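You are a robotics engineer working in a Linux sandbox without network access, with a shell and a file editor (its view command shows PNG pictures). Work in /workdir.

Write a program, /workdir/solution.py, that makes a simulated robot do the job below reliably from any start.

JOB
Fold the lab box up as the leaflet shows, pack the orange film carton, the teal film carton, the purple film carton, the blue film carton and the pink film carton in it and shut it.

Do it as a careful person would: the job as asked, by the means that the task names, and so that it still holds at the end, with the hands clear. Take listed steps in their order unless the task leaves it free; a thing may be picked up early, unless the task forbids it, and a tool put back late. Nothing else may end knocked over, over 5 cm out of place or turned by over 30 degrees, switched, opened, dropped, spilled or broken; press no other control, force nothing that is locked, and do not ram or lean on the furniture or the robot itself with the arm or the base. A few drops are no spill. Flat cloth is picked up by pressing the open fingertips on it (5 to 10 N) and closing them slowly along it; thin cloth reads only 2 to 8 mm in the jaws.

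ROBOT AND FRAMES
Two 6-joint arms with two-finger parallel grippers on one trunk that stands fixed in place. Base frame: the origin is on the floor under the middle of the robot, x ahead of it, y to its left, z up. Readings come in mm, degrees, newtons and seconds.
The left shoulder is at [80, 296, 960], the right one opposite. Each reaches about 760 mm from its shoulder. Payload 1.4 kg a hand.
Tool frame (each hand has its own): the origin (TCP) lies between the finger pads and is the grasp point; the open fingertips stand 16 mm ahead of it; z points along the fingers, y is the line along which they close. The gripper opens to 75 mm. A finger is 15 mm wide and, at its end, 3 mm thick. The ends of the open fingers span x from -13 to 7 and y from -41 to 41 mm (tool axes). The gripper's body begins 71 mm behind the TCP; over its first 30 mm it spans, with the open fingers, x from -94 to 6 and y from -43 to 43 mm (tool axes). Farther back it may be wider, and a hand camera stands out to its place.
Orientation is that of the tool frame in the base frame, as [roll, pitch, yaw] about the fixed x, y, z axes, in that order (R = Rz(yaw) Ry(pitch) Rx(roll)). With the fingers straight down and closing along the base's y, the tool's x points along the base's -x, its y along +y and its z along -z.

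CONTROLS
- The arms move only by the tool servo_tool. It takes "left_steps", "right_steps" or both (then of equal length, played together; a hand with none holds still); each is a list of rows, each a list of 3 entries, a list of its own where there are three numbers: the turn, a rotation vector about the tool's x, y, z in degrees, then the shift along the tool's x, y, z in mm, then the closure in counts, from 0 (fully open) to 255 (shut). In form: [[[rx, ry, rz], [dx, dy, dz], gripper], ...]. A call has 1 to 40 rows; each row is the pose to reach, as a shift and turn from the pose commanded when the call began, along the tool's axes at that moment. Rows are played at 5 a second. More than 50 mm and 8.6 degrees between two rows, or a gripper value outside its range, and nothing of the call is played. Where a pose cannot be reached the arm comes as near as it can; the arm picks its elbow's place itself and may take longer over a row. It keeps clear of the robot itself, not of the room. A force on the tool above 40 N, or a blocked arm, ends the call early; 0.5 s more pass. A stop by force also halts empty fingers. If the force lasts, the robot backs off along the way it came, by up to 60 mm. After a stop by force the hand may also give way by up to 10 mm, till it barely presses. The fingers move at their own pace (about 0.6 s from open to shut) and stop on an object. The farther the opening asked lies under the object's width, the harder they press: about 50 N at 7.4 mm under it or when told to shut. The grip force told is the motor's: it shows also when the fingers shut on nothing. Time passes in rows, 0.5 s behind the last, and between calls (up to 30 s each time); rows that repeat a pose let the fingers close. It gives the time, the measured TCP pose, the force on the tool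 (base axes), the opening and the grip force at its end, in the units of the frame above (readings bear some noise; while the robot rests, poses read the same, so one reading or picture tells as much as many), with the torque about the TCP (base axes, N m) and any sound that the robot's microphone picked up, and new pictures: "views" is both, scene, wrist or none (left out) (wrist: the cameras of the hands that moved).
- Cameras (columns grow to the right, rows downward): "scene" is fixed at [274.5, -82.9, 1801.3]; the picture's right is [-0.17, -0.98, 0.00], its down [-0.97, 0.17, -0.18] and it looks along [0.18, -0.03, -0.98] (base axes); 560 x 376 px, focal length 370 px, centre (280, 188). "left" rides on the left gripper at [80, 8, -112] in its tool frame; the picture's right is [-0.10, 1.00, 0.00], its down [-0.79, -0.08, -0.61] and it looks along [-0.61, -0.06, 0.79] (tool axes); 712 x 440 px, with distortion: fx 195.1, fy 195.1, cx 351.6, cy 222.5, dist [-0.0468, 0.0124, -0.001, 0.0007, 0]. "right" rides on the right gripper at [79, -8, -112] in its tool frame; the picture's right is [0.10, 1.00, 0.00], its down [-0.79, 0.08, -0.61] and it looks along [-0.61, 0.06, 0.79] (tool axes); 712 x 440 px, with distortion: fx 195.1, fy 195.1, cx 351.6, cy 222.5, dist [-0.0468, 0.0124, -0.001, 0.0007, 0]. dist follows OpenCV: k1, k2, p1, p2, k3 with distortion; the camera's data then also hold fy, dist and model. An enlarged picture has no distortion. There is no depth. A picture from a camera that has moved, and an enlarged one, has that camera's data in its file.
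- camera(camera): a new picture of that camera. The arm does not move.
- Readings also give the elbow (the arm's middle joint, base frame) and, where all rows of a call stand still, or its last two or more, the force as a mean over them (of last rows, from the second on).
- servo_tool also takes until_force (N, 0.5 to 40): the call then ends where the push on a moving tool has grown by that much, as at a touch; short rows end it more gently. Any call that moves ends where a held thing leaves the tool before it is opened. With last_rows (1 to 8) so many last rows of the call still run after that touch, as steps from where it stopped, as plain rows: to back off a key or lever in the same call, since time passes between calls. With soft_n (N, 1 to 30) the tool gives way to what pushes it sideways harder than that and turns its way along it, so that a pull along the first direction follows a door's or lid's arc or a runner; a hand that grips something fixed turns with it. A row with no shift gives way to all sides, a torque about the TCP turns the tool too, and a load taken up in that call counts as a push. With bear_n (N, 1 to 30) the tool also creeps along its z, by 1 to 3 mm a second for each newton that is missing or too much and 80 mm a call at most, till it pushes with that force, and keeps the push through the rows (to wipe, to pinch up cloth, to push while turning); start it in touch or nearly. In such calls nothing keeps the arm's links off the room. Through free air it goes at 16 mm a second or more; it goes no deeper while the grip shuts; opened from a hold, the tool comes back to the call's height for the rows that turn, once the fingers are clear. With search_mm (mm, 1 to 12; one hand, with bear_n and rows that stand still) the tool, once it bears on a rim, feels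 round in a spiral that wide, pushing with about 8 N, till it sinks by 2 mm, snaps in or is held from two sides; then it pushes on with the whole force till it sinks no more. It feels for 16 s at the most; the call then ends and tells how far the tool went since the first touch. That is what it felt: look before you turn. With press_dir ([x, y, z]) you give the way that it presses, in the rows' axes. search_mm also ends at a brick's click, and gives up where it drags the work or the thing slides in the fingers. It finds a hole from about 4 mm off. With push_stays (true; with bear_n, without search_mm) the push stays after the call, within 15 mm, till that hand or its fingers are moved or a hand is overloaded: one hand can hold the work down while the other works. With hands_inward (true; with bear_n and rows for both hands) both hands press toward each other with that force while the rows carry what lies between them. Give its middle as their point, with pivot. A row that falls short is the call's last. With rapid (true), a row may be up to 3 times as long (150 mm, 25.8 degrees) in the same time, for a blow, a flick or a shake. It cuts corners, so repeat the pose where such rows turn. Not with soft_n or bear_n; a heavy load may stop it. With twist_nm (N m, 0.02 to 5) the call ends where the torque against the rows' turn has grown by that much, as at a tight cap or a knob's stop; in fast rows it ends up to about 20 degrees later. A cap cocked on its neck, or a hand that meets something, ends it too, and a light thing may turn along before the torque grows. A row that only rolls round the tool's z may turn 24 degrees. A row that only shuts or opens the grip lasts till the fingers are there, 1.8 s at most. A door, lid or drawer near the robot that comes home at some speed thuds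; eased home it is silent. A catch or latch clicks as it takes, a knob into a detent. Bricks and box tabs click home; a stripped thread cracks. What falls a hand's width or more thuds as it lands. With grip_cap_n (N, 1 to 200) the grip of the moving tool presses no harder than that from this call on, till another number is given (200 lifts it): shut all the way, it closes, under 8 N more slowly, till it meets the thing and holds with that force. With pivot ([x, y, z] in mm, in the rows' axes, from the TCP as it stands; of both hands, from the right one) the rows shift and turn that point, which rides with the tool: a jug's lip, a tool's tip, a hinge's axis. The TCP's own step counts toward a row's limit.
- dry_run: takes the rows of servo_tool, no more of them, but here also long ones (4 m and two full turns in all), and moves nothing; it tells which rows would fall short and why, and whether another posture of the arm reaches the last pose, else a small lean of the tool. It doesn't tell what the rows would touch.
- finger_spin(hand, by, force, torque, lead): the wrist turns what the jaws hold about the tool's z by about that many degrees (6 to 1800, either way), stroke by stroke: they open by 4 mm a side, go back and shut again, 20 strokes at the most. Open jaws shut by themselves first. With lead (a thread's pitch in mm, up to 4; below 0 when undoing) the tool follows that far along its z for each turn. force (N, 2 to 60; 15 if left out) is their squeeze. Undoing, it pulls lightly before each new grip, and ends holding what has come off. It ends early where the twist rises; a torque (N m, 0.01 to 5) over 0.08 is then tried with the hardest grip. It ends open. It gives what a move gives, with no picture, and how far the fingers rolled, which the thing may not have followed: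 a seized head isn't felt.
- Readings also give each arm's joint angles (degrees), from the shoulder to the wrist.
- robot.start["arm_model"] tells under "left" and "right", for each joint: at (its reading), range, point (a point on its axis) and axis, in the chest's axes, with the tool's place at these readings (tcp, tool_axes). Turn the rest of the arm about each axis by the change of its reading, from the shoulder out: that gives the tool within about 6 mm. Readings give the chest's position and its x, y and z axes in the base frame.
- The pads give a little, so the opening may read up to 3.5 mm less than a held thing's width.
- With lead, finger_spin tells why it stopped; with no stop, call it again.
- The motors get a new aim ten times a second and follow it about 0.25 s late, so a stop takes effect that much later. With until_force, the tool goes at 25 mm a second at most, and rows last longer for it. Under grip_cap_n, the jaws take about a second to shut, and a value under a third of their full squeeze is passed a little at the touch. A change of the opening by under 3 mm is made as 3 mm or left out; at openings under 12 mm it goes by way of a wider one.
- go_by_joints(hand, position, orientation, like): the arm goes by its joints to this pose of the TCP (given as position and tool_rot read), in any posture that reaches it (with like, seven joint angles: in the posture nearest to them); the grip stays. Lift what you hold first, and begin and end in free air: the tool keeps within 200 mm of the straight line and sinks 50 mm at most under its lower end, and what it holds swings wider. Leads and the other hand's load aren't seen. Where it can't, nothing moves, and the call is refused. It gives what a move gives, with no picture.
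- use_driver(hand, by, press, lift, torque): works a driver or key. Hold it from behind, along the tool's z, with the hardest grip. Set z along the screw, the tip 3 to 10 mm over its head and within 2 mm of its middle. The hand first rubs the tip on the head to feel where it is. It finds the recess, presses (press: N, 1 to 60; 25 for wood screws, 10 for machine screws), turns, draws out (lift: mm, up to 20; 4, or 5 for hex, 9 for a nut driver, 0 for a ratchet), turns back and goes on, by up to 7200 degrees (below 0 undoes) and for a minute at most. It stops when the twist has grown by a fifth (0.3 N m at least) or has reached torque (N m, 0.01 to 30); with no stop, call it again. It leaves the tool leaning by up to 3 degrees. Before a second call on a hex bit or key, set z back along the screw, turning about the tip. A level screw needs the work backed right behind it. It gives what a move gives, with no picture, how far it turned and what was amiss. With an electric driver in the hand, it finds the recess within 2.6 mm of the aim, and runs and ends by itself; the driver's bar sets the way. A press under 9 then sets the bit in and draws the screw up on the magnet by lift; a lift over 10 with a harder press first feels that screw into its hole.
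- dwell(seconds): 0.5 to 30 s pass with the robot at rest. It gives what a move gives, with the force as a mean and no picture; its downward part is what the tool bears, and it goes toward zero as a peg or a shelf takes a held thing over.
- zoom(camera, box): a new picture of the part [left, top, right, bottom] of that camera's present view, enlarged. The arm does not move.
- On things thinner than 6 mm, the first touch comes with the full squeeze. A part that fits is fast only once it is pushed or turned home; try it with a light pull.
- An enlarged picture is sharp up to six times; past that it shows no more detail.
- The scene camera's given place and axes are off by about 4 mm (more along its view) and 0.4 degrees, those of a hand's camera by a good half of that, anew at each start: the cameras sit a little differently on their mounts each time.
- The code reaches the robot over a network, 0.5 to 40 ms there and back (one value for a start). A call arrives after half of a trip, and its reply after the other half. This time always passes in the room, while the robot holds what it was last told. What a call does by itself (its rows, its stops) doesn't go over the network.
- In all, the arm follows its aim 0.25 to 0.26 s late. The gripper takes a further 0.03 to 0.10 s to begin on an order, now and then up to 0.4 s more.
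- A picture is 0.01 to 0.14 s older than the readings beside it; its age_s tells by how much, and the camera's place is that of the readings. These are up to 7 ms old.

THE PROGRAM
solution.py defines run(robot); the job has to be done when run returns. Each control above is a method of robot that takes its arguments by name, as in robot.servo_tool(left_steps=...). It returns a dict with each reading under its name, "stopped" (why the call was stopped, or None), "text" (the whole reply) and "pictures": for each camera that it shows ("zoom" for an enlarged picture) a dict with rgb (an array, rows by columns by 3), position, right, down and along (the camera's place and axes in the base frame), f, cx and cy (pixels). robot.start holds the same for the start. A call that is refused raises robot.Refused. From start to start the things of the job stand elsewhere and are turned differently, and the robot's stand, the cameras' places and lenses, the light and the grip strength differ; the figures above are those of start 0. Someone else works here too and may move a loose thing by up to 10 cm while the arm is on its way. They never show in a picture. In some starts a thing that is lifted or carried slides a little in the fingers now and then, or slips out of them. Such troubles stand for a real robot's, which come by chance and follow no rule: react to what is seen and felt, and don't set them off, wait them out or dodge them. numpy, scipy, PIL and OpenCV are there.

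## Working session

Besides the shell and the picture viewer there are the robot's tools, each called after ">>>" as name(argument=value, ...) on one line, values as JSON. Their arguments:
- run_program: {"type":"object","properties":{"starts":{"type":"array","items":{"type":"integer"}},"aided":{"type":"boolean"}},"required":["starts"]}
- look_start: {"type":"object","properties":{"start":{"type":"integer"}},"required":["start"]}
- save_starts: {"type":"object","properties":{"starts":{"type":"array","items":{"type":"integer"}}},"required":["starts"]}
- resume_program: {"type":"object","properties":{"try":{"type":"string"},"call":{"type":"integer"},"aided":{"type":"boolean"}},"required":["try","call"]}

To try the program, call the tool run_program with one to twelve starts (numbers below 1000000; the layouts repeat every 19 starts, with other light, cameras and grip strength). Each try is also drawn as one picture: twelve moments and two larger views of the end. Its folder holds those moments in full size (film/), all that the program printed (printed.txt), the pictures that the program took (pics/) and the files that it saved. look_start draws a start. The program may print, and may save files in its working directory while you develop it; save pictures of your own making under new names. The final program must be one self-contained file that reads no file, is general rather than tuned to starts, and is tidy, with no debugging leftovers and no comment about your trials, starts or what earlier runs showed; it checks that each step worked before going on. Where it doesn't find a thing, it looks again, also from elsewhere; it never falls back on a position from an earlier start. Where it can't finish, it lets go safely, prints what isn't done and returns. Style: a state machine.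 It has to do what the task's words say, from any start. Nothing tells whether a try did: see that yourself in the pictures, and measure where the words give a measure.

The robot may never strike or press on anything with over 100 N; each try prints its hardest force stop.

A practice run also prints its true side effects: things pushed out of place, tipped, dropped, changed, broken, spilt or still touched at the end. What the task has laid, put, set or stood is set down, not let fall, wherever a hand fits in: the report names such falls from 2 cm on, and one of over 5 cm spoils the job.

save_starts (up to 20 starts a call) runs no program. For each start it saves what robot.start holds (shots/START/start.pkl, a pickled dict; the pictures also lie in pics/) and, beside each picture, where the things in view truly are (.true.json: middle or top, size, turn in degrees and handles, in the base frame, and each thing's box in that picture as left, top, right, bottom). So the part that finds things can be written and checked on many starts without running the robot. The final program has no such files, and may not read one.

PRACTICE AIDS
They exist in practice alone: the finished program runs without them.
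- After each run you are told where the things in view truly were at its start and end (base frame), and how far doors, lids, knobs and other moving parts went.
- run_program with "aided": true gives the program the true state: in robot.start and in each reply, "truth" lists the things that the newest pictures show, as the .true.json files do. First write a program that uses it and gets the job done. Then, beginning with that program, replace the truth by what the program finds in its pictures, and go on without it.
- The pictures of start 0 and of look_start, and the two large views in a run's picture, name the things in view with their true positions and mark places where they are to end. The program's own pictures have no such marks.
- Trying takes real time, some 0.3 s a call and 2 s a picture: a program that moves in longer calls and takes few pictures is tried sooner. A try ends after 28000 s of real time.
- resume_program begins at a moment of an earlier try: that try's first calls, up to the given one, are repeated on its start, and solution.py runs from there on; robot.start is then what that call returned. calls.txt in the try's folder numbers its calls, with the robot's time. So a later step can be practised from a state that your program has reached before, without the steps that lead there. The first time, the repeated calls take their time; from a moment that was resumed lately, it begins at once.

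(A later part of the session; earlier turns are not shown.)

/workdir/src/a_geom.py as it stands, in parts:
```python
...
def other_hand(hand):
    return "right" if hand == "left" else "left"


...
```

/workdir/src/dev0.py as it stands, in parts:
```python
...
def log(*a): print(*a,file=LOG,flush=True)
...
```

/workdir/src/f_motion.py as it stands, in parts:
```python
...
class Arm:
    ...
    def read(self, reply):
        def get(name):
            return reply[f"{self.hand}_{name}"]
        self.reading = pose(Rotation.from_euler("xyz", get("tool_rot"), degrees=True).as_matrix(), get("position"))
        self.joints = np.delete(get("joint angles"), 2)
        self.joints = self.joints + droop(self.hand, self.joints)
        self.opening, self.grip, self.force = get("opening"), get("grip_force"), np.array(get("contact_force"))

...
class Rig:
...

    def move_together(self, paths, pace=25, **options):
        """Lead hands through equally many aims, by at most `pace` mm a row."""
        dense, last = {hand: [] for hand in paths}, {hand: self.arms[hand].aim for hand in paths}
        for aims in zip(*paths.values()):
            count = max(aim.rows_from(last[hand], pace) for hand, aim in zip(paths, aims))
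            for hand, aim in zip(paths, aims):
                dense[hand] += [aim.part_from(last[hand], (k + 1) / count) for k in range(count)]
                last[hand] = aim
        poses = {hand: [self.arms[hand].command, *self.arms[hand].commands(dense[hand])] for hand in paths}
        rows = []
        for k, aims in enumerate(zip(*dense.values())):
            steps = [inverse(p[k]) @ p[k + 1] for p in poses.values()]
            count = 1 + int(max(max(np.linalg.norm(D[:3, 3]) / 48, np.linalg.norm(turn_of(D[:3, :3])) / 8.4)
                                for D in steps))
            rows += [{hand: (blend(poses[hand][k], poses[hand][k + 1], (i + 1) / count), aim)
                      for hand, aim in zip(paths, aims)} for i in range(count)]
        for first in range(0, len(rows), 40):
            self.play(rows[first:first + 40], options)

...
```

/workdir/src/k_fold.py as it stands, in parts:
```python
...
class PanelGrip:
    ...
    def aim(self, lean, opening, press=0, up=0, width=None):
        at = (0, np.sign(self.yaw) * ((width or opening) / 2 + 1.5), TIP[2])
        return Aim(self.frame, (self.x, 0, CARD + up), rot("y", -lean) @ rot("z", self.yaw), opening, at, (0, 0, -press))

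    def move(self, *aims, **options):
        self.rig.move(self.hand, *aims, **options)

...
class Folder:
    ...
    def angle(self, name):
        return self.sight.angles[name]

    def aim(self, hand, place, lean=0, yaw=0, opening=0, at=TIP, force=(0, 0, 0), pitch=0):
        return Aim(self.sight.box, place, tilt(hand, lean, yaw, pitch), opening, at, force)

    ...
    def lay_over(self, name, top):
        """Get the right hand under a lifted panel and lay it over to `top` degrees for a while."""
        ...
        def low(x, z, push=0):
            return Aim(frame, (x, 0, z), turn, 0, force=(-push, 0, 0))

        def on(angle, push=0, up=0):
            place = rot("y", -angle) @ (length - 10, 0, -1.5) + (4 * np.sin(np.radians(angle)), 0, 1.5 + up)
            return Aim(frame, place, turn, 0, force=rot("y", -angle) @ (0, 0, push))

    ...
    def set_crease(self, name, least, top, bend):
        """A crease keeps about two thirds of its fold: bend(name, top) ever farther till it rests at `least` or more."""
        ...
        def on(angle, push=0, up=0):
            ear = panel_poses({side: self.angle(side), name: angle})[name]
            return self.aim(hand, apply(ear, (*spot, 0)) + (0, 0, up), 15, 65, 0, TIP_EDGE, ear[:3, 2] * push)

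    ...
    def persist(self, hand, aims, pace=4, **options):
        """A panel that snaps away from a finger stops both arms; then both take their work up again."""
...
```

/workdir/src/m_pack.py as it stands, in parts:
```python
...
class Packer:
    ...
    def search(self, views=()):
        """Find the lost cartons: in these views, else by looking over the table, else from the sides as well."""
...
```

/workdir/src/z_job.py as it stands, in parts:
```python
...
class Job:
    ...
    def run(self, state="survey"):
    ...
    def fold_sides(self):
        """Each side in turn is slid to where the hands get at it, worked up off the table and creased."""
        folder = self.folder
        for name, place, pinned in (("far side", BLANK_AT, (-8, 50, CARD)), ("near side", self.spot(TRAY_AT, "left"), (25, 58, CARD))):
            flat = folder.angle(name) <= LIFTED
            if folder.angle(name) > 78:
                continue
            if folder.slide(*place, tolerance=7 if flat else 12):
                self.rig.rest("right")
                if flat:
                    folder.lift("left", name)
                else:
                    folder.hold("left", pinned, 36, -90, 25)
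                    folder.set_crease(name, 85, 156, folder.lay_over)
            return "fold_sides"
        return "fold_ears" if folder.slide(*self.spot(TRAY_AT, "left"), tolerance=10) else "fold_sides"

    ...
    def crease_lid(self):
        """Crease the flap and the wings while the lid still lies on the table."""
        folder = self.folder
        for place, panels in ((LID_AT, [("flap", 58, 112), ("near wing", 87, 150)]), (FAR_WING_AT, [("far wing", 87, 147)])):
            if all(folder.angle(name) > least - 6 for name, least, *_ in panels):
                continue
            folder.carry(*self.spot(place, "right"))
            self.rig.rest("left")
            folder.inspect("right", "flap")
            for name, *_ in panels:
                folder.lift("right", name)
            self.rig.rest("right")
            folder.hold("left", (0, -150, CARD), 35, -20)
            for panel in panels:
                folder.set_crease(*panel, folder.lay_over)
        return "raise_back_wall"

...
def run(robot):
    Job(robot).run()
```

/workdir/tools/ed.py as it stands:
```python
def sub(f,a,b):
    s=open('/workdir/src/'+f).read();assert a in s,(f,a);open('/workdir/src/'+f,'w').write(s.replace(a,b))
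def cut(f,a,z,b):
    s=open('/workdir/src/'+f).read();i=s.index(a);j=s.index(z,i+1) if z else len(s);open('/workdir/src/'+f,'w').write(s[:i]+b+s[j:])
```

```bash
cd /workdir && cat src/k_fold.py
```

```text
# ---------------------------------------------------------------- folding

OVER_LID = 190   # a height at which the hands pass over the raised lid
LIFTED = 30      # the angle from which a fingertip fits under a panel


class PanelGrip:
    """A hand that straddles a flat panel: the inner fingertip by its crease, the outer one at its edge.
    The frame stands on the table under the crease, with x towards the edge. A lean is towards -x."""

    PRESS = 25

    def __init__(self, rig, hand, frame, length, yaw):
        self.rig, self.hand, self.frame, self.length, self.yaw = rig, hand, frame, length, yaw
        self.arm, self.x = rig.arms[hand], -8.0

    def aim(self, lean, opening, press=0, up=0, width=None):
        at = (0, np.sign(self.yaw) * ((width or opening) / 2 + 1.5), TIP[2])
        return Aim(self.frame, (self.x, 0, CARD + up), rot("y", -lean) @ rot("z", self.yaw), opening, at, (0, 0, -press))

    def move(self, *aims, **options):
        self.rig.move(self.hand, *aims, **options)

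    def stroke(self, angle):
        """Pinch the panel, which rests at `angle`, and roll over the inner tip, so that the outer one lifts the edge."""
        span, lean = self.length * np.cos(np.radians(angle + 6)), -3 if angle < 5 else -1.5
        wide, opening = span + 16, span + 1
        self.rig.travel(self.hand, self.aim(-3, wide, up=self.length))
        self.move(self.aim(-3, wide, up=8), self.aim(-3, wide, 4, up=-2), self.aim(-3, wide, 10),
                  self.aim(lean, wide, self.PRESS), pace=7)
        self.x = -6.0
        try:
            self.move(*[self.aim(lean, opening + gap, self.PRESS) for gap in (10.5, 7, 3.5, 0, 0)])
            if self.arm.grip < (9 if angle < 7 else 20):
                opening -= 3.2
                self.move(*[self.aim(lean + 1, opening, self.PRESS)] * 2)
            for lean, seconds in ((15, 3), (24, 7)) if angle < 7 else ((22, 3), (35, 8)):
                self.move(self.aim(lean, opening, self.PRESS, width=span), pace=2.4)
                self.rig.wait(seconds)
            self.move(self.aim(lean, opening + 5, 6))
        except Trouble:
            lean = np.degrees(np.arcsin((inverse(self.frame) @ self.arm.pose)[0, 2]))
        self.move(self.aim(lean, span + 12), self.aim(lean, wide, up=12), self.aim(0, wide, up=12))


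def about(angle, below, above):
    return angle - below, angle + above


class Folder:
    """The moves that fold the box. Places are in the box's frame."""

    # For each hand: where it looks from, as place, lean and yaw.
    VIEWS = {"left": {"tray": ((0, 100, 90), 15, -90), "near side": ((-50, 70, 85), 20, -15), "far side": ((75, 90, 85), 15, -95),
                      "front": ((40, 150, 80), 30, 0), "inner": ((40, 160, 80), 30, 0), "lid": ((0, 20, 110), 25, -40)},
             "right": {"tray": ((0, -100, 90), 15, -90), "near side": ((-50, -70, 85), 20, -15), "far side": ((60, -90, 85), 15, -95),
                       "near wing": ((-45, -240, 80), 25, -15), "far wing": ((65, -230, 85), 20, -95), "flap": ((30, -290, 70), 35, 0)}}
    # For each panel that is lifted off the table: its length, the place along the crease and the hand's yaw.
    FLAT = {"side": (47.7, 0, -90), "wing": (39.1, -212, 90), "flap": (39.1, -10, 0), "inner": (45.2, -12, 0)}
    # For each panel that is laid over: the place along the crease, the right hand's lean, yaw and pitch, and its last push.
    LAYING = {"far side": (-15, 20, 65, 0, 13), "near side": (-33, 24, -90, -2, 9), "flap": (-10, 20, 0, 0, 4),
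              "near wing": (-212, 20, 62, 0, 6), "far wing": (-212, 20, 50, 0, 6)}

    def __init__(self, rig, sight):
        self.rig, self.sight = rig, sight

    def angle(self, name):
        return self.sight.angles[name]

    def aim(self, hand, place, lean=0, yaw=0, opening=0, at=TIP, force=(0, 0, 0), pitch=0):
        return Aim(self.sight.box, place, tilt(hand, lean, yaw, pitch), opening, at, force)

    def crease(self, name, along):
        _, point, axis, _ = PANELS[name]
        outward = np.degrees(np.arctan2(axis[0], -axis[1]))
        return self.sight.box @ pose(rot("z", outward), (*(point + along * np.abs(axis)), 0)), outward

    def inspect(self, hand, view, loose=None, moved=3.0):
        """Look at the box; if that fails, again from farther off."""
        place, lean, yaw = self.VIEWS[hand][view]
        for up, turn in ((0, 0), (40, 25), (90, 0)):
            self.rig.travel(hand, self.aim(hand, np.add(place, (0, 0, up)), lean, yaw + turn))
            if self.sight.look(hand, loose, moved):
                return
        raise Trouble("the box is not to be seen")

    def hold(self, hand, place, lean, yaw, force=20):
        """Pin the box to the table with shut fingers."""
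        def above(up, press=0):
            return self.aim(hand, np.add(place, (0, 0, up)), lean, yaw, force=(0, 0, -press))

        self.rig.travel(hand, above(70))
        self.sight.look(hand)
        self.rig.move(hand, above(70), above(12), pace=15)
        self.rig.move(hand, above(-2, 4), above(0, force), above(0, force), pace=6)

    def slide(self, x, y, tolerance=7):
        """Slide the blank over the table under two fingertips. Returns False if it no longer lay where it had been."""
        rig, goal, along = self.rig, on_table(x, y), {"left": 95, "right": -115}

        def finger(hand, s, up=0, press=0, pull=0):
            spot = (np.clip(330 - apply(start, (0, along[hand], 0))[0], 10, 75), along[hand], 1 + up)
            way = unit(apply(goal, spot) - apply(start, spot) + 1e-6)
            return Aim(np.eye(4), apply(blend(start, goal, s), spot) + 3 * s * way, tilt(hand, 20, -70), 0,
                       force=pull * way - (0, 0, press))

        for _ in range(10):
            start = self.sight.box
            if np.abs((start - goal)[:2, 3]).max() < tolerance and abs(yaw_of(start)) < tolerance / 1.6:
                return True
            for hand in sorted(HANDS, key=lambda hand: abs(rig.arms[hand].pose[1, 3] - start[1, 3])):
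                rig.travel(hand, finger(hand, 0, 60))
            self.sight.look("left")
            if np.linalg.norm((self.sight.box - start)[:2, 3]) > 15:
                return False
            rig.move_together({hand: [finger(hand, 0, 12), finger(hand, 0, 0, 6),
                                      *[finger(hand, s, 0, 7, 4) for s in (0, 0.25, 0.5, 0.75, 1, 1)],
                                      finger(hand, 1, 0, 6), finger(hand, 1, 30)] for hand in HANDS}, pace=6)
            self.sight.state[PLACE] = x, y, 0
            rig.rest("right")
            self.inspect("left", "front", moved=25)
        raise Trouble("the blank does not slide")

    def carry(self, x, y):
        """Move the tray by its front wall."""
        def grip(frame, z, opening):
            return Aim(frame, (0, 73, z), np.eye(3), opening)

        goal = on_table(x, y)
        self.rig.rest("right")
        for _ in range(4):
            self.inspect("left", "front", moved=6)
            box = self.sight.box
            if np.linalg.norm((box - goal)[:2, 3]) < 9 and abs(yaw_of(box)) < 3:
                return
            self.rig.travel("left", grip(box, 70, 35))
            self.rig.move("left", grip(box, 15, 35), *[grip(box, 15, 0)] * 5, pace=12)
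            self.rig.move("left", grip(box, 17, 0), grip(goal, 17, 0), grip(goal, 15, 0), pace=8)
            self.sight.state[PLACE] = x, y, 0
            self.rig.set_jaws("left", 35)
        raise Trouble("the tray could not be moved")

    def lift(self, hand, name, least=LIFTED):
        """Work a flat panel up, stroke by stroke, till a fingertip fits under it."""
        length, along, yaw = self.FLAT[name.split()[-1]]
        for _ in range(8):
            if self.angle(name) > least:
                return
            frame, outward = self.crease(name, along)
            PanelGrip(self.rig, hand, frame, length, wrap(yaw - outward)).stroke(max(self.angle(name), 0))
            self.inspect(hand, name, {name: (0, self.angle(name) + 30)})
        raise Trouble(f"the {name} does not come up")

    def lay_over(self, name, top):
        """Get the right hand under a lifted panel and lay it over to `top` degrees for a while."""
        length, (along, *posture, press) = self.FLAT[name.split()[-1]][0], self.LAYING[name]
        frame, outward = self.crease(name, along)
        turn = rot("z", -outward) @ tilt("right", *posture)

        def low(x, z, push=0):
            return Aim(frame, (x, 0, z), turn, 0, force=(-push, 0, 0))

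        def on(angle, push=0, up=0):
            place = rot("y", -angle) @ (length - 10, 0, -1.5) + (4 * np.sin(np.radians(angle)), 0, 1.5 + up)
            return Aim(frame, place, turn, 0, force=rot("y", -angle) @ (0, 0, push))

        edge = length * np.cos(np.radians(min(self.angle(name), 80)))
        self.rig.travel("right", low(edge + 20, 60))
        under = [low(edge + 20, 8), low(edge + 6, 8, 2), low(length * 0.55, 16, 4)]
        self.rig.move("right", *(under if self.angle(name) < 60 else [on(50)]),
                      *[on(angle, np.interp(angle, (110, 140), (3, press))) for angle in np.linspace(80, top, 14)], pace=5)
        self.rig.wait(12)
        self.rig.move("right", on(top - 10), on(top * 0.75), on(top * 0.6, up=3), on(top * 0.45, up=3),
                      on(top * 0.3, up=15), pace=8)
        self.inspect("right", name, {name: (self.angle(name) - 10, 115), **{ear: (-45, 4) for ear in carried_by(name)[1:]}})

    def set_crease(self, name, least, top, bend):
        """A crease keeps about two thirds of its fold: bend(name, top) ever farther till it rests at `least` or more."""
        for _ in range(4):
            before = self.angle(name)
            if before >= least:
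                return
            bend(name, top)
            if self.angle(name) > least - 30:
                top += np.clip((least + 3 - self.angle(name)) / 0.65, 5, 18)
            if least - 6 < self.angle(name) < before + 1:
                return
        if self.angle(name) < least - 6:
            raise Trouble(f"the {name} springs back to {self.angle(name):.0f} degrees")

    def swing_ear(self, name, top):
        """Push an ear round to `top` degrees for a while."""
        side, hand = PANELS[name][0], "left" if "front" in name else "right"
        spot = np.sign(PANELS[name][3][0]) * (110, EAR_Y + 38)

        def on(angle, push=0, up=0):
            ear = panel_poses({side: self.angle(side), name: angle})[name]
            return self.aim(hand, apply(ear, (*spot, 0)) + (0, 0, up), 15, 65, 0, TIP_EDGE, ear[:3, 2] * push)

        first = self.angle(name) - 45
        self.rig.travel(hand, on(first, up=45))
        self.rig.move(hand, *[on(angle, max(angle, 0) / 60 * (angle > first)) for angle in np.linspace(first, top, 14)], pace=12)
        self.rig.wait(9)
        self.rig.move(hand, *[on(angle) for angle in np.linspace(top, 40, 8)], pace=15)
        self.inspect(hand, "tray", {side: about(self.angle(side), 24, 12), name: (first + 35, 116)})

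    def nudge_side(self, name, top):
        """Push a side that has sagged outward a little past upright."""
        def at(x, z=36):
            return self.aim("left", (np.sign(PANELS[name][1][0]) * x, 30, z), 25, 70)

        pushed = at(HALF_X + 3 - 36 * np.tan(np.radians(min(top, 120) - 90)))
        self.rig.travel("left", at(115, 70))
        self.rig.move("left", at(115), pushed, pushed, at(105), pace=7)
        self.inspect("left", "tray", {name: (60, 105)})

    def persist(self, hand, aims, pace=4, **options):
        """A panel that snaps away from a finger stops both arms; then both take their work up again."""
        other = other_hand(hand)
        holding = self.rig.arms[other].aim
        try:
            self.rig.move(hand, *aims, pace=pace, **options)
        except Trouble:
            self.rig.move_together({hand: aims[-1:], other: [holding]}, pace=4)

    def roll_front(self):
        """Raise the front wall, fold its inner half over the ears and clasp the two lightly.
        The hand ends tipped aside, which leaves room for the other one."""
        def rolling(y, z, lean, opening, inward, down):
            return self.aim("left", (-55, y, z), lean, 0, opening, (0, -opening / 2, 16), (0, -inward, -down),
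                            pitch=np.interp(lean, (0, 28), (24, 5)))

        from_flat = [(192, 2, 45, 0, 0, 1), (165, 2, 45, 0, 1, 1), (146, 35, 45, 0, 1, -1), (124, 66, 35, 0, 2, -1),
                     (84, 80, 28, 42, 2, 0), (58, 71, 28, 42, 2, 4)]
        sprung_back = [(98, 64, 45, 72, 0, 0), (72, 66, 45, 70, 1, 0), (55, 75, 45, 66, 2, 0), (52, 66, 32, 48, 2, 3)]
        way = np.array((from_flat if self.angle("front") < 20 else sprung_back) + [
            (47, 54, 24, 42, 0, 8), (46, 36, 12, 40, -1, 8), (50, 24, 0, 32, -2, 6), (58, 24, 0, 22, 0, 4)], float)
        self.rig.travel("left", rolling(*way[0] + (0, 28, 0, 0, 0, -way[0, 5])))
        self.sight.expect({"front": 45, "rim": 30, "inner": 72}, 10)
        for a, b in zip(way, way[1:]):
            count = int(max(np.linalg.norm((b - a)[:2]) / 6, abs(b - a)[3] / 4, 1))
            self.persist("left", [rolling(*point) for point in np.linspace(a, b, count + 1)])
        self.persist("left", [rolling(71, 27, 0, 0, 0, 0)] * 7, grip_cap_n=14)

    def press_tabs(self, clicks):
        """Press on the rim with the right hand till the tabs are heard, which makes more than so many clicks.
        The left one squeezes the wall, which brings the tabs over their slots, and lets go, so that they can sink."""
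        def over(y, z, lean=56, down=0):
            return Aim(self.sight.box, (50, y, z), rot("z", 13) @ tilt("right", lean, 20), 0, (-8, -3.5, 16), (0, 0, -down))

        def clasp(opening, cap):
            self.persist("left", [Aim.of(clasping, opening)] * 8, grip_cap_n=cap)

        clasping = self.rig.arms["left"].aim.pose
        self.persist("right", [Aim.of(self.rig.arms["right"].aim.pose, 0), self.aim("right", (10, -65, 70), 36, -70),
                               over(-30, 90, 45), over(20, 85)], pace=15)
        self.sight.expect({"front": 90, "rim": 45, "inner": 130, "far front ear": 90, "near front ear": 90})
        self.sight.look("right")
        self.sight.expect({"front": 45, "rim": 30, "inner": 72}, 10)
        for y, lean in ((83, 62), (78, 65), (88, 65)):
            self.persist("right", [over(y, 75), over(y, 62), over(y, 53, down=2), *[over(y, 53, lean, 24)] * 5], pace=6)
            for _ in range(3):
                clasp(14, 200)
                if self.rig.clicks > clicks:
                    break
                clasp(0, 22)
            self.persist("right", [over(y, 53), over(y, 80)], pace=6)
            if self.rig.clicks > clicks:
                break
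        self.persist("right", [over(-30, 100, 45), self.aim("right", (10, -65, 70), 36, -70)], pace=15)
        self.persist("right", [self.aim("right", (-4, -50, z), 33, -90, force=(0, 0, -press)) for z, press in ((60, 0), (1, 0), (3, 15))], pace=8)
        self.persist("left", [Aim.of(self.rig.arms["left"].pose, 50)] * 8, grip_cap_n=200)

    def bend_back_wall(self, name, top):
        """Pinch the near wing, lift the lid by it and stand the back wall up for a while."""
        def wing(back, lid, opening, up=0, push=0):
            frame = self.sight.box @ panel_poses({"back": back, "lid": lid - back})["lid"]
            x = -76 - 25 * np.cos(np.radians(self.angle("near wing"))) * (up > 0)
            return Aim(frame, (x, -185, 15 + up), tilt("right", 48, -90), opening, force=rot("x", lid - back) @ (0, 0, push))

        back, lid = self.angle("back"), self.angle("back") + self.angle("lid")
        self.hold("left", (35, 15, CARD), 38, -45, 28)
        self.rig.travel("right", wing(back, lid, 40, up=55))
        self.rig.move("right", wing(back, lid, 40, up=15), wing(back, lid, 40), *[wing(back, lid, 0)] * 5, pace=10)
        if not 1 < self.rig.arms["right"].opening < 8:
            raise Trouble("the wing was missed")
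        self.rig.move("right", *[wing(back, angle, 0) for angle in np.linspace(lid, 60, 7)], pace=8)
        self.rig.move("right", *[wing(angle, 60, 0, push=5) for angle in np.linspace(back, min(top, 100), 7)[1:]], pace=5)
        self.rig.wait(10)
        self.rig.move("right", wing(70, 60, 0), wing(45, 60, 0), pace=6)
        self.rig.rest("left")
        self.rig.move("right", *[wing(45, 60, 24)] * 3, wing(45, 60, 24, up=40), pace=10)
        self.rig.move("right", Aim.of(shift(-35, 0, 0) @ self.rig.arms["right"].aim.pose, 24),
                      self.aim("right", (-110, -230, 160), 10, -60))
        self.rig.rest("right", OVER_LID)
        self.sight.expect({"lid": 0}, 1)
        self.inspect("left", "lid", {"back": (0, 70)})

    def on_lid(self, back, lid, lean, opening, push=0, pull=0, off=0):
        """The right hand with its upper fingertip on the lid; the lower one backs the back wall up."""
        panel = panel_poses({"back": back, "lid": lid})["lid"]
        return self.aim("right", apply(panel, (0, -184.3, -1 - off)), lean, 0, opening, (0, opening / 2 + 1.5, 16),
                        panel[:3, :3] @ (0, -pull, push))

    def bring_lid_over(self):
        """Swing the lid up and over till it stands ajar. Returns the lid angle at which the right hand aims."""
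        self.hold("left", (0, 68, 49), 45, 0, 18)
        self.rig.travel("right", self.aim("right", (0, -310, 100), 50), OVER_LID)
        self.rig.move("right", self.aim("right", (0, -275, 55), 55), self.on_lid(self.angle("back"), 0, 55, 0, off=15), pace=15)
        way = np.array([(55, 8, 55, 0, 0, 0), (80, 18, 50, 40, 1, 0), (90, 30, 45, 74, 2, 1), (90, 45, 42, 74, 4, 2),
                        (90, 60, 39, 74, 5, 1)], float)
        self.rig.move("right", *[self.on_lid(*point) for a, b in zip(way, way[1:]) for point in np.linspace(a, b, 9)], pace=6)
        self.rig.move("left", self.aim("left", (0, 68, 49), 45), self.aim("left", (0, 72, 62), 45),
                      self.aim("left", (0, 115, 75), 35), pace=10)
        self.rig.travel("left", self.aim("left", (0, 125, 85), 35))
        self.sight.expect({"back": 90})
        aimed = 60
        for _ in range(5):
            if not self.sight.look("left", {"lid": (30, 85), "flap": (20, 100)}):
                raise Trouble("the lid is not to be seen")
            if self.angle("lid") > 62:
                break
            aimed += 0.8 * (65 - self.angle("lid"))
            self.rig.move("right", self.on_lid(90, aimed, 39, 74, 5, 1), pace=4)
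        self.rig.move("right", self.on_lid(90, aimed, 39, 74))
        return aimed

    def tuck_flap(self, aimed):
        """Bend the flap in with a fingertip and lower the lid till the flap is behind the front wall."""
        def tip(y, z):
            return self.aim("left", (0, y, z), 25, 0, 50, (0, 25, 16))

        def on_flap(lid, flap, push=0):
            panel = panel_poses({"back": 90, "lid": lid, "flap": flap})["flap"]
            return self.aim("left", apply(panel, (0, -293, -2)), 25, 0, 50, (0, 25, 16), panel[:3, 2] * push)

        lid = self.angle("lid")
        self.rig.move("left", tip(150, 95), tip(120, 125))
        self.rig.move("left", on_flap(lid, self.angle("flap") - 38), on_flap(lid, 40), on_flap(lid, 70), on_flap(lid, 90, 2), on_flap(lid, 115, 4), pace=3)
        self.rig.move_together({"left": [on_flap(79, 115, 4)], "right": [self.on_lid(90, aimed + 80 - lid, 37, 74, 3, 1)]}, pace=3)
        self.rig.move("left", tip(66, 58), tip(100, 80), tip(150, 90), pace=6)

    def press_lid(self):
        self.rig.move("right", self.on_lid(90, 90, 28, 74, 7), pace=3)
        self.rig.wait(10)
        self.rig.move("right", self.on_lid(90, 90, 28, 74), self.on_lid(90, 90, 20, 74, off=10),
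                      self.on_lid(90, 90, 20, 74, off=80), pace=5)
```

```bash
cd /workdir && python3 - <<'E'
import glob,re
for f in sorted(glob.glob('runs/1[01]*/log.txt')):
    L=open(f).read().split('\n');o=[]
    for i,l in enumerate(L):
        m=re.match(r' lay (NW|FW) (\d+)',l)
        if m:
            for k in L[i+1:i+6]:
                r=re.search(m[1]+r' (\d+/\S+)',k)
                if r and 'look' in k: o.append('%s>%s:%s'%(m[1],m[2],r[1]));break
    e=[l for l in L if l.startswith('END')]
    if o: print(f[5:-8],*o,'| end',*re.findall(r'(?:NW|FW|lid|rim|inner) \d+',e[0] if e else ''))
E
./lg 114_start17 1200 crease_lid | head -12; grep -n "NW" runs/114_start17/log.txt | head -20 | cut -c1-100 | tr '\n' ';'
```

```text
107_start2 NW>150:97/92 FW>147:82/84 FW>160:90/103 | end NW 89 inner 102 lid 95 FW 102 rim 77
107_start7 NW>150:76/94 NW>168:104/104 FW>147:83/85 FW>158:90/103 | end inner 85 NW 104 rim 94 FW 103
107_start8 NW>150:93/93 FW>147:86/88 FW>153:89/103 | end rim 90 inner 89 FW 103 NW 90
111_start19 NW>150:94/94 FW>147:91/85 | end lid 83 rim 75 inner 104 NW 90 FW 87
111_start3 NW>150:95/95 FW>147:96/95 | end lid 95 FW 94 NW 90 rim 95 inner 84
111_start4 NW>150:93/93 FW>147:99/95 | end rim 94 inner 85 lid 95 FW 94 NW 90
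111_start7 NW>150:94/93 FW>147:86/86 FW>153:103/102 | end lid 95 inner 86 NW 90 rim 93 FW 101
111_start8 NW>150:93/92 FW>147:89/90 | end rim 82 inner 97 lid 95 FW 89 NW 90
113_start10 NW>150:93/93 FW>147:83/83 FW>158:108/103 | end rim 95 inner 84 FW 102 lid 95 NW 90
113_start11 NW>150:98/98 FW>147:90/87 | end NW 90 FW 87 inner 90 rim 89
113_start13 NW>150:95/95 FW>147:94/94 | end rim 93 inner 86 lid 95 NW 90 FW 93
113_start5 NW>150:94/94 FW>147:91/93 | end rim 92 inner 88 lid 95 NW 90 FW 92
113_start6 NW>150:95/95 FW>147:91/91 | end FW 90 lid 95 NW 89 inner 86 rim 93
113_start9 NW>150:91/90 FW>147:82/83 FW>159:105/103 | end FW 102 rim 93 lid 95 inner 86 NW 90
114_start1 NW>150:93/93 FW>147:91/91 | end inner 89 rim 90 lid 95 NW 90 FW 90
114_start11 NW>150:97/98 FW>147:91/88 | end lid 95 NW 90 FW 88 inner 86 rim 93
114_start12 NW>150:92/92 FW>147:94/92 | end NW 89 inner 89 lid 95 rim 90 FW 91
114_start14 NW>150:95/94 FW>147:91/91 | end inner 87 rim 92 FW 90 lid 95 NW 90
114_start15 NW>150:93/93 FW>147:90/88 | end lid 95 NW 90 inner 94 rim 85 FW 88
114_start17 NW>150:91/90 FW>147:93/90 | end rim 89 inner 90 NW 90 lid 95 FW 90
114_start18 NW>150:92/92 FW>147:90/89 | end inner 89 rim 90 FW 88 lid 95 NW 90
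114_start19 NW>150:93/93 FW>147:85/85 FW>154:105/102 | end lid 95 rim 89 inner 90 NW 90 FW 102
== 114_start17
# crease_lid 473 . . . . .
TEXT 566 row 2 (right): LEFT crease_lid>lift>stroke .
TEXT 575 row 2 (right): LEFT crease_lid>lift>stroke .
TEXT 583 row 5 (right): LEFT crease_lid>lift>stroke . .
TEXT 606 row 2 (right): LEFT crease_lid>lift>stroke
look 610 r 0.96 205 [1 -4 -1] NW 29/28
TEXT 615 row 2 (right): LEFT crease_lid>lift>stroke .
TROUBLE 619 the near wing does not come up crease_lid>lift
TEXT 638 row 2 (right): LEFT crease_lid>lift>stroke .
TEXT 647 row 2 (right): LEFT c …… crease_lid>lift>stroke .
TEXT 674 row 2 (right): LEFT crease_lid>lift>stroke .
62:  look 547 r  0.94 215  NW 7/12;63:  look 561 r  0.94 204  NW 18/18;65:  look 570 r  0.95 202  NW 19/19;67:  look 579 r  0.95 203  NW 19/19;69:  look 587 r  0.95 198  NW 14/14;70:  look 601 r  0.95 209  NW 28/27;72:  look 610 r  0.96 205 [ 1 -4 -1] NW 29/28;74:  look 619 r  0.97 204  NW 29/28;77:  look 642 r  0.96 206  NW 29/28;79:  look 651 r  0.97 204  NW 29/28;81:  look 660 r  0.97 205  NW 29/28;83:  look 669 r  0.97 205  NW 29/28;85:  look 678 r  0.96 207  NW 28/28;87:  look 687 r  0.97 205  NW 29/28;88:  look 701 r  0.96 207  NW 32/31;93: lay NW 150;94:  look 732 r  1.00 125  NW 91/90;128:END 1006 t=2135 front 89 rim 89 NFE 90 NS 90 inner 90 FFE 90 FS 90 back 88 NBE 90 flap 85 NW 90 ;
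```

```bash
cd /workdir && sed -n '603,608p;689,698p' runs/114_start17/calls.txt | cut -c1-330; python3 - <<'E'
import glob,re,collections
D=collections.defaultdict(list)
for f in sorted(glob.glob('runs/1[01]*/log.txt')):
    L=open(f).read().split('\n');o=collections.defaultdict(list)
    for i,l in enumerate(L):
        m=re.match(r' (?:lay|ear) (\w+) (\d+)',l)
        if m:
            for k in L[i+1:i+6]:
                r=re.search(m[1]+r' \d+/(\S+)',k)
                if r and 'look' in k: o[m[1]].append(r[1]);break
    for k,v in o.items(): D[k].append('>'.join(v))
for k,v in D.items():
    if 'W' not in k: print(k,*v)
E
```

```text
603 1322.8 s go_by_joints
604 1325.5 s servo_tool
605 1327.0 s servo_tool
606 1328.2 s servo_tool
607 1329.3 s servo_tool
608 1333.1 s servo_tool
689 1466.7 s go_by_joints
690 1469.4 s servo_tool
691 1471.0 s servo_tool
692 1472.4 s servo_tool
693 1476.8 s servo_tool
694 1480.3 s dwell
695 1483.0 s servo_tool
696 1491.5 s dwell
697 1492.9 s servo_tool
698 1495.0 s servo_tool
FS 90 90 88 87 87 88 88 87 88 87 87 90 88 87 87 87 90 87 88 87 88 87 87
NS 86 87 85 87 86 87 87 87 87 87 86 86 86 87 87 87 86 86 87 87 86 87
FBE 82>92 84>92 83>91 80>90 80>91 82>83>87 81>91 83>92 81>91 84>91 84>92 83>92 81>92 82>91 82>91 85 83>91 82>91 81>90 81>92 81>92 81>92
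NBE 85>91 84>92 10>86>93 85>89 85>94 81>103 84>93 84>91 83>91 84>92 84 83>92 84>90 81>89 6>86>90 83>90 85 84>90 84>89 84>92 83>91 85>90
FFE 83 83 81 84 86 82 84 83 79 88 80 83 81 84 84 86 85 83 83 85 86 84
NFE 84 85 85 87 86 86 85 85 88 88 86 87 84 86 86 88 85 86 85 86 86 86
flap 57>66 56>67 58 56>67 54>65 54>67 58>65 58>65 56>66 54>67 57>64 58>63 56>64 54>67 56>66 56>61 58>64 56>66 56>66 55>63 57>65 54>68
```

```bash
cd /workdir && python3 - <<'E'
exec(open('/workdir/tools/ed.py').read())
cut('k_fold.py','    def persist(self','    def roll_front','')
sub('k_fold.py','self.persist(','self.rig.persist(')
sub('f_motion.py','''    def move_together(''','''    def persist(self, hand, aims, pace=4, **options):
        """A panel that snaps away from a finger stops both arms; then both take their work up again."""
        other = other_hand(hand)
        holding = self.arms[other].aim
        try:
            self.move(hand, *aims, pace=pace, **options)
        except Trouble:
            self.move_together({hand: aims[-1:], other: [holding]}, pace=4)

    def move_together(''')
sub('k_fold.py','self.move(*[self.aim(lean, opening + gap, self.PRESS) for gap in (10.5, 7, 3.5, 0, 0)])','self.rig.persist(self.hand, [self.aim(lean, opening + gap, self.PRESS) for gap in (10.5, 7, 3.5, 0, 0)])')
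sub('k_fold.py','self.move(*[self.aim(lean + 1, opening, self.PRESS)] * 2)','self.rig.persist(self.hand, [self.aim(lean + 1, opening, self.PRESS)] * 2)')
sub('k_fold.py','''        under = [low(edge + 20, 8), low(edge + 6, 8, 2), low(length * 0.55, 16, 4)]
        self.rig.move("right", *(under if self.angle(name) < 60 else [on(50)]),
                      *[on(angle''','''        way_in = [low(edge + 20, 8), low(edge + 6, 8, 2), low(length * 0.55, 16, 4)]
        if self.angle(name) > 60:   # the finger meets an upright panel nearer its edge, with more leverage
            way_in, press = [on(50)], press / 2
        self.rig.move("right", *way_in,
                      *[on(angle''')
sub('z_job.py','folder.set_crease(name, 85, 156','folder.set_crease(name, 81, 156')
E
cat > src/x2.py <<'E'
def go(tag):
    try: JOB.run(tag)
    except Halt: pass
    f=JOB.folder
    for top in (150,156,162): f.lay_over('far wing',top)
E
./mk 'FATAL=False;FROM="114_start17@473";STOP="raise_back_wall"' x2
```

```text
(no output)
```

>>> resume_program(try="114_start17", call=473, aided=true)

```text
start 17: the program ran to its end; ended at 1690 s after 247 calls; force stops 0; side effects: lab box lid is still touched; picture: runs/115_start17/film.png
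truly, at the start (base frame, mm): lab box middle [349.0, 66.0, 741.0], turned -173.0 degrees; orange film carton middle [577.0, 151.0, 754.0], turned -70.0 degrees; lab box inside top [349.0, 64.0, 743.0], turned -173.0 degrees; teal film carton middle [582.0, 30.0, 754.0], turned -98.0 degrees; purple film carton middle [520.0, 50.0, 754.0], turned -84.0 degrees; blue film carton middle [550.0, -120.0, 758.0], turned -85.0 degrees; pink film carton middle [518.0, -232.0, 758.0], turned 179.0 degrees; lab box front wall middle [337.0, 166.0, 741.0], turned to -0.0 degrees (shut 90.0, open 0.0); lab box wall top middle [333.0, 193.0, 741.0], turned to -0.0 degrees (shut 90.0, open 0.0); lab box right front ear middle [232.0, 155.0, 741.0], turned to -0.0 degrees (shut 90.0, open 0.0); lab box right side middle [244.0, 53.0, 741.0], turned to -0.0 degrees (shut 90.0, open 0.0); lab box inner wall middle [330.0, 220.0, 741.0], turned to 0.0 degrees (shut 90.0, open 0.0); lab box left front ear middle [441.0, 181.0, 741.0], turned to -0.0 degrees (shut 90.0, open 0.0); lab box left side middle [454.0, 79.0, 741.0], turned to -0.0 degrees (shut 90.0, open 0.0); lab box back wall middle [362.0, -34.0, 741.0], turned to -0.0 degrees (shut 90.0, open 0.0); lab box right back ear middle [257.0, -46.0, 741.0], turned to 0.0 degrees (shut 90.0, open 0.0)
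truly, at the end (base frame, mm): lab box middle [336.0, 103.0, 742.0], turned 180.0 degrees; orange film carton middle [545.0, 179.0, 754.0], turned -90.0 degrees; lab box inside top [336.0, 102.0, 743.0], turned 180.0 degrees; teal film carton middle [449.0, 283.0, 754.0], turned 91.0 degrees; purple film carton middle [438.0, 383.0, 754.0], turned -60.0 degrees; blue film carton middle [556.0, -146.0, 758.0], turned 120.0 degrees; lab box back wall middle [336.0, 3.0, 741.0], turned to -0.0 degrees (shut 90.0, open 0.0); lab box lid middle [335.0, -93.0, 741.0], turned to 0.0 degrees (shut 90.0, open 0.0); lab box right back ear middle [281.0, 31.0, 766.0], turned to 92.1 degrees (shut 90.0, open 0.0); lab box left back ear middle [391.0, 31.0, 766.0], turned to 91.2 degrees (shut 90.0, open 0.0); lab box left lid wing middle [409.0, -96.0, 759.0], turned to 101.2 degrees (shut 90.0, open 0.0); lab box right lid wing middle [260.0, -96.0, 760.0], turned to 94.4 degrees (shut 90.0, open 0.0); lab box lid flap middle [335.0, -173.0, 759.0], turned to 64.3 degrees (shut 90.0, open 0.0); lab box right side middle [254.0, 104.0, 766.0], turned to 88.9 degrees (shut 90.0, open 0.0); lab box left side middle [418.0, 103.0, 766.0], turned to 88.9 degrees (shut 90.0, open 0.0); lab box wall top middle [336.0, 177.0, 790.0], turned to 79.7 degrees (shut 90.0, open 0.0)
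truly, parts that move: lab box front wall turns from 90 (shut) to 0 (open) degrees: -0 at the start, -0.1 to 90.5 on the way, 89.5 at the end; lab box wall top turns from 90 (shut) to 0 (open) degrees: -0 at the start, -0.3 to 85.1 on the way, 79.7 at the end; lab box right front ear turns from 90 (shut) to 0 (open) degrees: -0 at the start, -27.3 to 144.1 on the way, 89.6 at the end; lab box right side turns from 90 (shut) to 0 (open) degrees: -0 at the start, -0 to 145.9 on the way, 88.9 at the end; lab box inner wall turns from 90 (shut) to 0 (open) degrees: 0 at the start, 0 to 132.6 on the way, 99.3 at the end; lab box left front ear turns from 90 (shut) to 0 (open) degrees: -0 at the start, -35.4 to 143.3 on the way, 89.6 at the end; lab box left side turns from 90 (shut) to 0 (open) degrees: -0 at the start, -0 to 148.5 on the way, 88.9 at the end; lab box back wall turns from 90 (shut) to 0 (open) degrees: -0 at the start, -0.1 to 0.1 on the way, -0 at the end
```

```bash
cd /workdir; d=$(ls -d runs/115*); grep -E "lay|TEXT|TROUB|NW|FW|CRASH" $d/log.txt | sed -E 's/look [0-9]+ . +[0-9.]+ [0-9]+//' | cut -c1-70 | tr '\n' ';'
```

```text
    NW 8/12;    NW 27/26;  TEXT 567 stopped in row 2 (right hand): the held thing left the tool;    NW 30/30;    NW 39/38; lay flap 112; lay flap 121; lay NW 150;    NW 95/95;    FW 11/13;  TEXT 662 stopped in row 11 (right hand): the held thing left the too;    FW 22/23;    FW 34/35; lay FW 147;    FW 94/90; lay FW 150;    FW 93/94; lay FW 156;    FW 94/95; lay FW 162;    FW 101/101;END 720 t=1690 front 90 rim 80 NFE 90 NS 89 inner 99 FFE 90 FS 89 NBE ;
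```

```bash
cd /workdir && sed -i 's/("far wing", 87, 147)/("far wing", 86, 149)/; s/("near wing", 87, 150)/("near wing", 86, 149)/' src/z_job.py && cat src/a_geom.py src/b_model.py src/d_tips.py; head -15 src/c_picture.py
```

```text
from contextlib import suppress
from itertools import islice, product

import numpy as np
import cv2
from scipy.ndimage import binary_opening
from scipy.optimize import least_squares
from scipy.spatial import ConvexHull
from scipy.spatial.transform import Rotation

TABLE = 740.0
HANDS = ("left", "right")
SIDE = {"left": 1, "right": -1}


# ---------------------------------------------------------------- poses and arm kinematics

def rot(axis, degrees):
    c, s = np.cos(np.radians(degrees)), np.sin(np.radians(degrees))
    return np.array({"x": [[1, 0, 0], [0, c, -s], [0, s, c]],
                     "y": [[c, 0, s], [0, 1, 0], [-s, 0, c]],
                     "z": [[c, -s, 0], [s, c, 0], [0, 0, 1]]}[axis], float)


def pose(rotation=np.eye(3), position=(0, 0, 0)):
    T = np.eye(4)
    T[:3, :3], T[:3, 3] = rotation, position
    return T


def shift(x, y, z):
    return pose(position=(x, y, z))


def inverse(T):
    return pose(T[:3, :3].T, -T[:3, :3].T @ T[:3, 3])


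def apply(T, points):
    return np.asarray(points, float) @ T[:3, :3].T + T[:3, 3]


def distance(A, B):
    return np.linalg.norm((A - B)[:3, 3])


def turn_of(rotation):
    """Rotation vector in degrees."""
    return Rotation.from_matrix(rotation).as_rotvec(degrees=True)


def turned(vector):
    return cv2.Rodrigues(np.radians(np.asarray(vector, float)))[0]


def blend(A, B, s):
    rotation = A[:3, :3] @ turned(s * turn_of(A[:3, :3].T @ B[:3, :3]))
    return pose(rotation, (1 - s) * A[:3, 3] + s * B[:3, 3])


def unit(v):
    v = np.asarray(v, float)
    return v / np.linalg.norm(v, axis=-1, keepdims=True)


def wrap(degrees, period=360):
    return (degrees + period / 2) % period - period / 2


def yaw_of(T):
    return np.degrees(np.arctan2(T[1, 0], T[0, 0]))


DOWN = np.diag([-1.0, 1.0, -1.0])
SHOULDER, UPPER_ARM, FOREARM, ELBOW_SET, WRIST, HAND, FINGER_SET = 20, 264, 245, 60, 74.2, 166.1, 44
JOINT_RANGE = np.array([[-148, 173], [-88, 118], [2, 175], [-88, 88], [2, 178], [-118, 118]], float)
NO_ERROR = np.zeros(9)   # an arm's errors: by how much each joint angle and the base's place differ from the readings


def other_hand(hand):
    return "right" if hand == "left" else "left"


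def arm_base(hand):
    return np.array([60.0, 300.0 * SIDE[hand], 960.0])


def base_error(hand, q, error):
    """The error of the base's place. It fades as the elbow straightens."""
    outward = abs(error[6:] @ rot("z", -SIDE[hand] * q[0])[:, 0])
    return error[6:] * min(max(q[2] - 14, 1) / (4 * outward + 0.1), 1)


def chain(hand, q, error=NO_ERROR):
    """The tool's pose, and a point and the axis of each joint."""
    s, q = SIDE[hand], q + error[:6]
    links = [("z", -s, q[0], (SHOULDER, 0, 0)), ("y", 1, q[1], (0, 0, UPPER_ARM)),
             ("y", 1, q[2], (-ELBOW_SET, 0, FOREARM)), ("y", 1, q[3], (0, 0, WRIST)),
             ("x", -s, q[4] - 90, (0, 0, 0)), ("z", -s, q[5], (FINGER_SET, 0, HAND))]
    R, p, points, axes = np.eye(3), arm_base(hand) + base_error(hand, q, error), [], []
    for axis, sign, angle, link in links:
        points.append(p)
        axes.append(sign * R[:, "xyz".index(axis)])
        R = R @ rot(axis, sign * angle)
        p = p + R @ link
    return pose(R, p), np.array(points), np.array(axes)


def forward(hand, q, error=NO_ERROR):
    return chain(hand, q, error)[0]


def droop(hand, q):
    """Degrees by which each joint gives under the arm's weight, unseen by its motor."""
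    T, points, axes = chain(hand, q)
    return -np.cross(axes, (T[:3, 3] + points[4]) / 2 - points)[:, 2] / 300 * (0, 0.7, 0.5, 1.3, 1.0, 0)


def solve_arm(hand, T, base):
    """Joint angles for a tool pose, and the margin in degrees to a stretched elbow."""
    s = SIDE[hand]
    wrist = apply(T, (-FINGER_SET, 0, -HAND)) - base
    heading = np.degrees(np.arctan2(wrist[1], wrist[0]))
    M = rot("z", -heading) @ T[:3, :3]
    pitch = np.arctan2(M[0, 2], M[2, 2])
    lean = np.degrees(-np.arcsin(np.clip(M[1, 2], -1, 1)))
    roll = np.degrees(np.arctan2(M[1, 0], M[1, 1]))
    out = np.hypot(wrist[0], wrist[1]) - SHOULDER - WRIST * np.sin(pitch)
    up = wrist[2] - WRIST * np.cos(pitch)
    fore = np.hypot(FOREARM, ELBOW_SET)
    cosine = (out ** 2 + up ** 2 - UPPER_ARM ** 2 - fore ** 2) / (2 * UPPER_ARM * fore)
    bend = np.arccos(np.clip(cosine, -1, 1))
    q2 = np.arctan2(out, up) - np.arctan2(fore * np.sin(bend), UPPER_ARM + fore * np.cos(bend))
    q3 = bend + np.arctan2(ELBOW_SET, FOREARM)
    q = np.array([-s * heading, np.degrees(q2), np.degrees(q3), wrap(np.degrees(pitch - q2 - q3)),
                  90 - s * lean, -s * roll])
    return q, np.degrees(bend) - 12 - 200 * max(cosine - 1, 0)


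def joints_for(hand, T, error=NO_ERROR):
    """Joint readings for a tool pose, and the margin in degrees to the nearest limit."""
    offset = error[6:]
    for _ in range(4):
        q, stretch = solve_arm(hand, T, arm_base(hand) + offset)
        change = base_error(hand, q, error) - offset
        if not change.any():
            break
        offset = offset + 0.85 * change
    q = q - error[:6]
    return q, min((q - JOINT_RANGE[:, 0]).min(), (JOINT_RANGE[:, 1] - q).min(), stretch)


# ---------------------------------------------------------------- the box
# Box frame: origin on the table under the middle of the floor panel, y towards the front wall,
# z up. "far" is the +x side, "near" the -x side. Outlines are those of the flat blank.

CARD = 3.0
HALF_X, HALF_Y, WALL = 81.5, 76.5, 48.0
EAR_Y = 73.2


def mirrored(points):
    return [(-x, y) for x, y in points[::-1]]


def symmetric(points):
    return points + mirrored(points)


def build_panels():
    """name: (parent, point on the crease, crease direction, outline)"""
    inner = [(78, 131.6), (75.3, 176.8), (62.7, 176.8), (59.6, 179.8), (29.4, 179.8), (26.7, 176.8)]
    panels = {
        "floor": (None, (0, 0), (1, 0), symmetric([(81.5, -76.5), (81.5, 76.5)])),
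        "front": ("floor", (0, 76.5), (1, 0), symmetric([(82.7, 76.5), (82.7, 124.6)])),
        "rim": ("front", (0, 124.6), (1, 0), symmetric([(78.3, 124.6), (78, 131.6)])),
        "inner": ("rim", (0, 131.6), (1, 0), symmetric(inner)),
        "back": ("floor", (0, -76.5), (-1, 0), symmetric([(81.3, -124.3), (81.3, -76.5)])),
        "lid": ("back", (0, -124.3), (-1, 0), symmetric([(77.3, -267.6), (77.3, -124.3)])),
        "flap": ("lid", (0, -267.6), (-1, 0), symmetric([(59.8, -306.7), (71.6, -267.6)])),
    }
    side = [(81.5, -73.2), (129.2, -73.2), (129.2, 73.2), (81.5, 73.2)]
    front_ear = [(85, 73.2), (127.1, 73.2), (127.1, 113), (117, 132.5), (85, 132.5)]
    back_ear = [(85, -128.1), (117, -128.1), (127.1, -108.6), (127.1, -73.2), (85, -73.2)]
    wing = [(77.3, -260.3), (116.4, -244.5), (116.4, -174.8), (108.7, -159), (101, -147),
            (91.2, -136.7), (85, -132.5), (77.3, -131)]
    for name, s in (("far", 1), ("near", -1)):
        for part, parent, point, axis, outline in (
                ("side", "floor", (s * 81.5, 0), (0, -s), side),
                ("front ear", name + " side", (0, 73.2), (1, 0), front_ear),
                ("back ear", name + " side", (0, -73.2), (-1, 0), back_ear),
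                ("wing", "lid", (s * 77.3, 0), (0, -s), wing)):
            panels[f"{name} {part}"] = (parent, point, axis, outline if s > 0 else mirrored(outline))
    return panels


PANELS = build_panels()
SLOTS = [[(x, 67.5), (x, 72.2), (x + 36.5, 72.2), (x + 36.5, 67.5)] for x in (-63, 26.5)]


def panel_poses(angles):
    """For each panel, the map from the flat blank to the box folded by these crease angles."""
    poses = {None: np.eye(4)}
    for name, (parent, point, axis, _) in PANELS.items():
        R, p = turned(np.array([*axis, 0]) * angles.get(name, 0.0)), np.array([*point, CARD / 2])
        poses[name] = poses[parent] @ pose(R, p - R @ p)
    return poses


def outline_edges():
    """Samples along the edges of all panels: point, direction, panel, and the crease it lies on (-1 if cut)."""
    rows = []

    def add(a, b, z, panel, crease):
        a, b = np.array([*a, z], float), np.array([*b, z], float)
        count = int(np.linalg.norm(b - a) / 5 - 0.3)
        rows.extend((a + (b - a) * (k + 1) / (count + 1), unit(b - a), panel, crease) for k in range(count))

    for panel, (name, (_, _, _, outline)) in enumerate(PANELS.items()):
        for i, (a, b) in enumerate(zip(outline, outline[1:] + outline[:1])):
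            creases = [k for k, (other, (parent, point, axis, _)) in enumerate(PANELS.items())
                       if parent and name in (other, parent)
                       and np.allclose(np.subtract([a, b], point) @ (axis[1], axis[0]), 0)]
            for z in (0, CARD):
                add(a, b, z, panel, creases[0] if creases else -1)
    for slot in SLOTS:
        for i in (1, 3):
            add(slot[i], slot[(i + 1) % 4], CARD, 0, -1)
    return tuple(np.array(column) for column in zip(*rows))


def solid(points, grow=0.0):
    """The planes that bound the convex hull of points, repeated to a fixed number."""
    planes = np.unique(ConvexHull(points).equations.round(4), axis=0) - (0, 0, 0, grow)
    return np.resize(planes, (12, 4))


def first_hit(solids, eye, points):
    """How far along each ray from the eye it meets a solid: 1 is at the point, infinity nowhere."""
    planes = np.float32(solids).transpose(1, 0, 2)
    away = (planes[..., :3] @ np.float32(eye) + planes[..., 3])[..., None]
    rate = planes[..., :3] @ np.float32(points - eye).T + np.float32(1e-9)
    at = -away / rate
    enter, leave = np.where(rate < 0, at, 0).max(0), np.where(rate > 0, at, np.inf).min(0)
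    return np.where((enter < leave) & (enter > 0), enter, np.inf).min(0)


PANEL_NAMES = list(PANELS)
EDGE_POINT, EDGE_DIRECTION, EDGE_PANEL, EDGE_CREASE = outline_edges()
PANEL_SOLIDS = np.array([solid([(x, y, z) for x, y in p[3] for z in (0, CARD)], -0.25) for p in PANELS.values()])


def carried_by(name):
    """The panels that turn with a crease."""
    return [name] + [n for child, p in PANELS.items() if p[0] == name for n in carried_by(child)]


CARRIES = np.array([[panel in carried_by(crease) for panel in PANELS] for crease in PANELS])


# ---------------------------------------------------------------- the hand's shape

FINGER = [(x, y, z) for xs, thick, z in (((7, -8), 3.5, 16), ((9, -45), 19, -21), ((10, -94), 32, -66))
          for x in xs for y in (0, thick)]
FINGER_SOLID = solid(FINGER, 2)
PALM_SOLID = solid([(x, y, z) for x in (-94, 14) for y in (-56, 56) for z in (-58, -200)])
CAMERA_SOLID = solid([(x, y, z) for x in (0, 112) for y in (-24, 24) for z in (-100, -145)])


def any_inside(solids, points, margin=0.0):
    return ((solids[..., :3] @ points.T + solids[..., 3:]).max(1) < margin).any()


def hand_solids(T, opening, with_camera):
    fingers = [FINGER_SOLID @ np.diag([1, s, 1, 1]) @ shift(0, -s * opening / 2, 0) for s in (1, -1)]
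    return np.array(fingers + [PALM_SOLID] + [CAMERA_SOLID] * with_camera) @ inverse(T)


FINGERTIP = np.array([7.0, 0.0, 13.6])   # the corner of the shut fingers that the hand camera sees
TIP_THICKNESS = 3.1


def mount_from_fingertips(picture, mount, opening):
    """Correct a hand camera's place on its tool from an enlarged view of the fingertips over card."""
    eye = mount[:3, 3]
    look = unit((FINGERTIP - eye) * (1, 0, 1))
    up = np.array([look[2], 0, -look[0]])
    step = 0.1
    heights, tips = np.arange(14, -16, -step), []
    warmth = cv2.GaussianBlur(picture.rgb[..., 0] - 0.7 * picture.rgb[..., 2], (0, 0), 1)
    for s in (-1, 1):
        across = s * (opening / 2 + np.arange(-12, 16, step))
        grid = FINGERTIP + heights[:, None, None] * up + across[None, :, None] * np.array([0, 1, 0])
        patch = sample(warmth, picture.project(apply(inverse(mount), grid)))
        dark = np.percentile(patch, 2)
        card = cv2.morphologyEx(patch, cv2.MORPH_CLOSE, np.ones((1, 71)))
        finger = (patch < (dark + card) / 2) & (card > dark + 8) | (patch < dark + 6)
        count, labels, stats, _ = cv2.connectedComponentsWithStats(
            cv2.morphologyEx(finger.astype(np.uint8), cv2.MORPH_OPEN, np.ones((5, 5))))
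        if count < 2:
            return None
        best = 1 + stats[1:, cv2.CC_STAT_AREA].argmax()
        top = stats[best, cv2.CC_STAT_TOP]
        rows = [np.flatnonzero(row == best) for row in labels[top + 8:top + 20]]
        if top == 0 or len(rows) < 12 or not all(10 < len(row) < 70 for row in rows):
            return None
        outer = np.mean([across[row[-1]] for row in rows])
        tips.append(FINGERTIP + heights[top] * up + (0, outer, 0))
    scale = (opening + 2 * TIP_THICKNESS) / (tips[1][1] - tips[0][1])
    return shift(*(FINGERTIP - eye - scale * (np.mean(tips, 0) - eye))) @ mount


# ---------------------------------------------------------------- pictures

class Picture:
    """A picture with its lens. `place` is the camera's pose as the robot reports it."""

    def __init__(self, data):
        self.rgb = np.asarray(data["rgb"], np.float32)
        self.height, self.width = self.rgb.shape[:2]
        self.focal = np.array([data["f"], data.get("fy") or data["f"]], float)
        self.centre = np.array([data["cx"], data["cy"]], float) - 0.5
        self.lens = np.zeros(5) if data.get("dist") is None else np.array(data["dist"], float)
        axes = np.column_stack([data["right"], data["down"], data["along"]])
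        self.place = pose(Rotation.from_matrix(axes).as_matrix(), data["position"])
```

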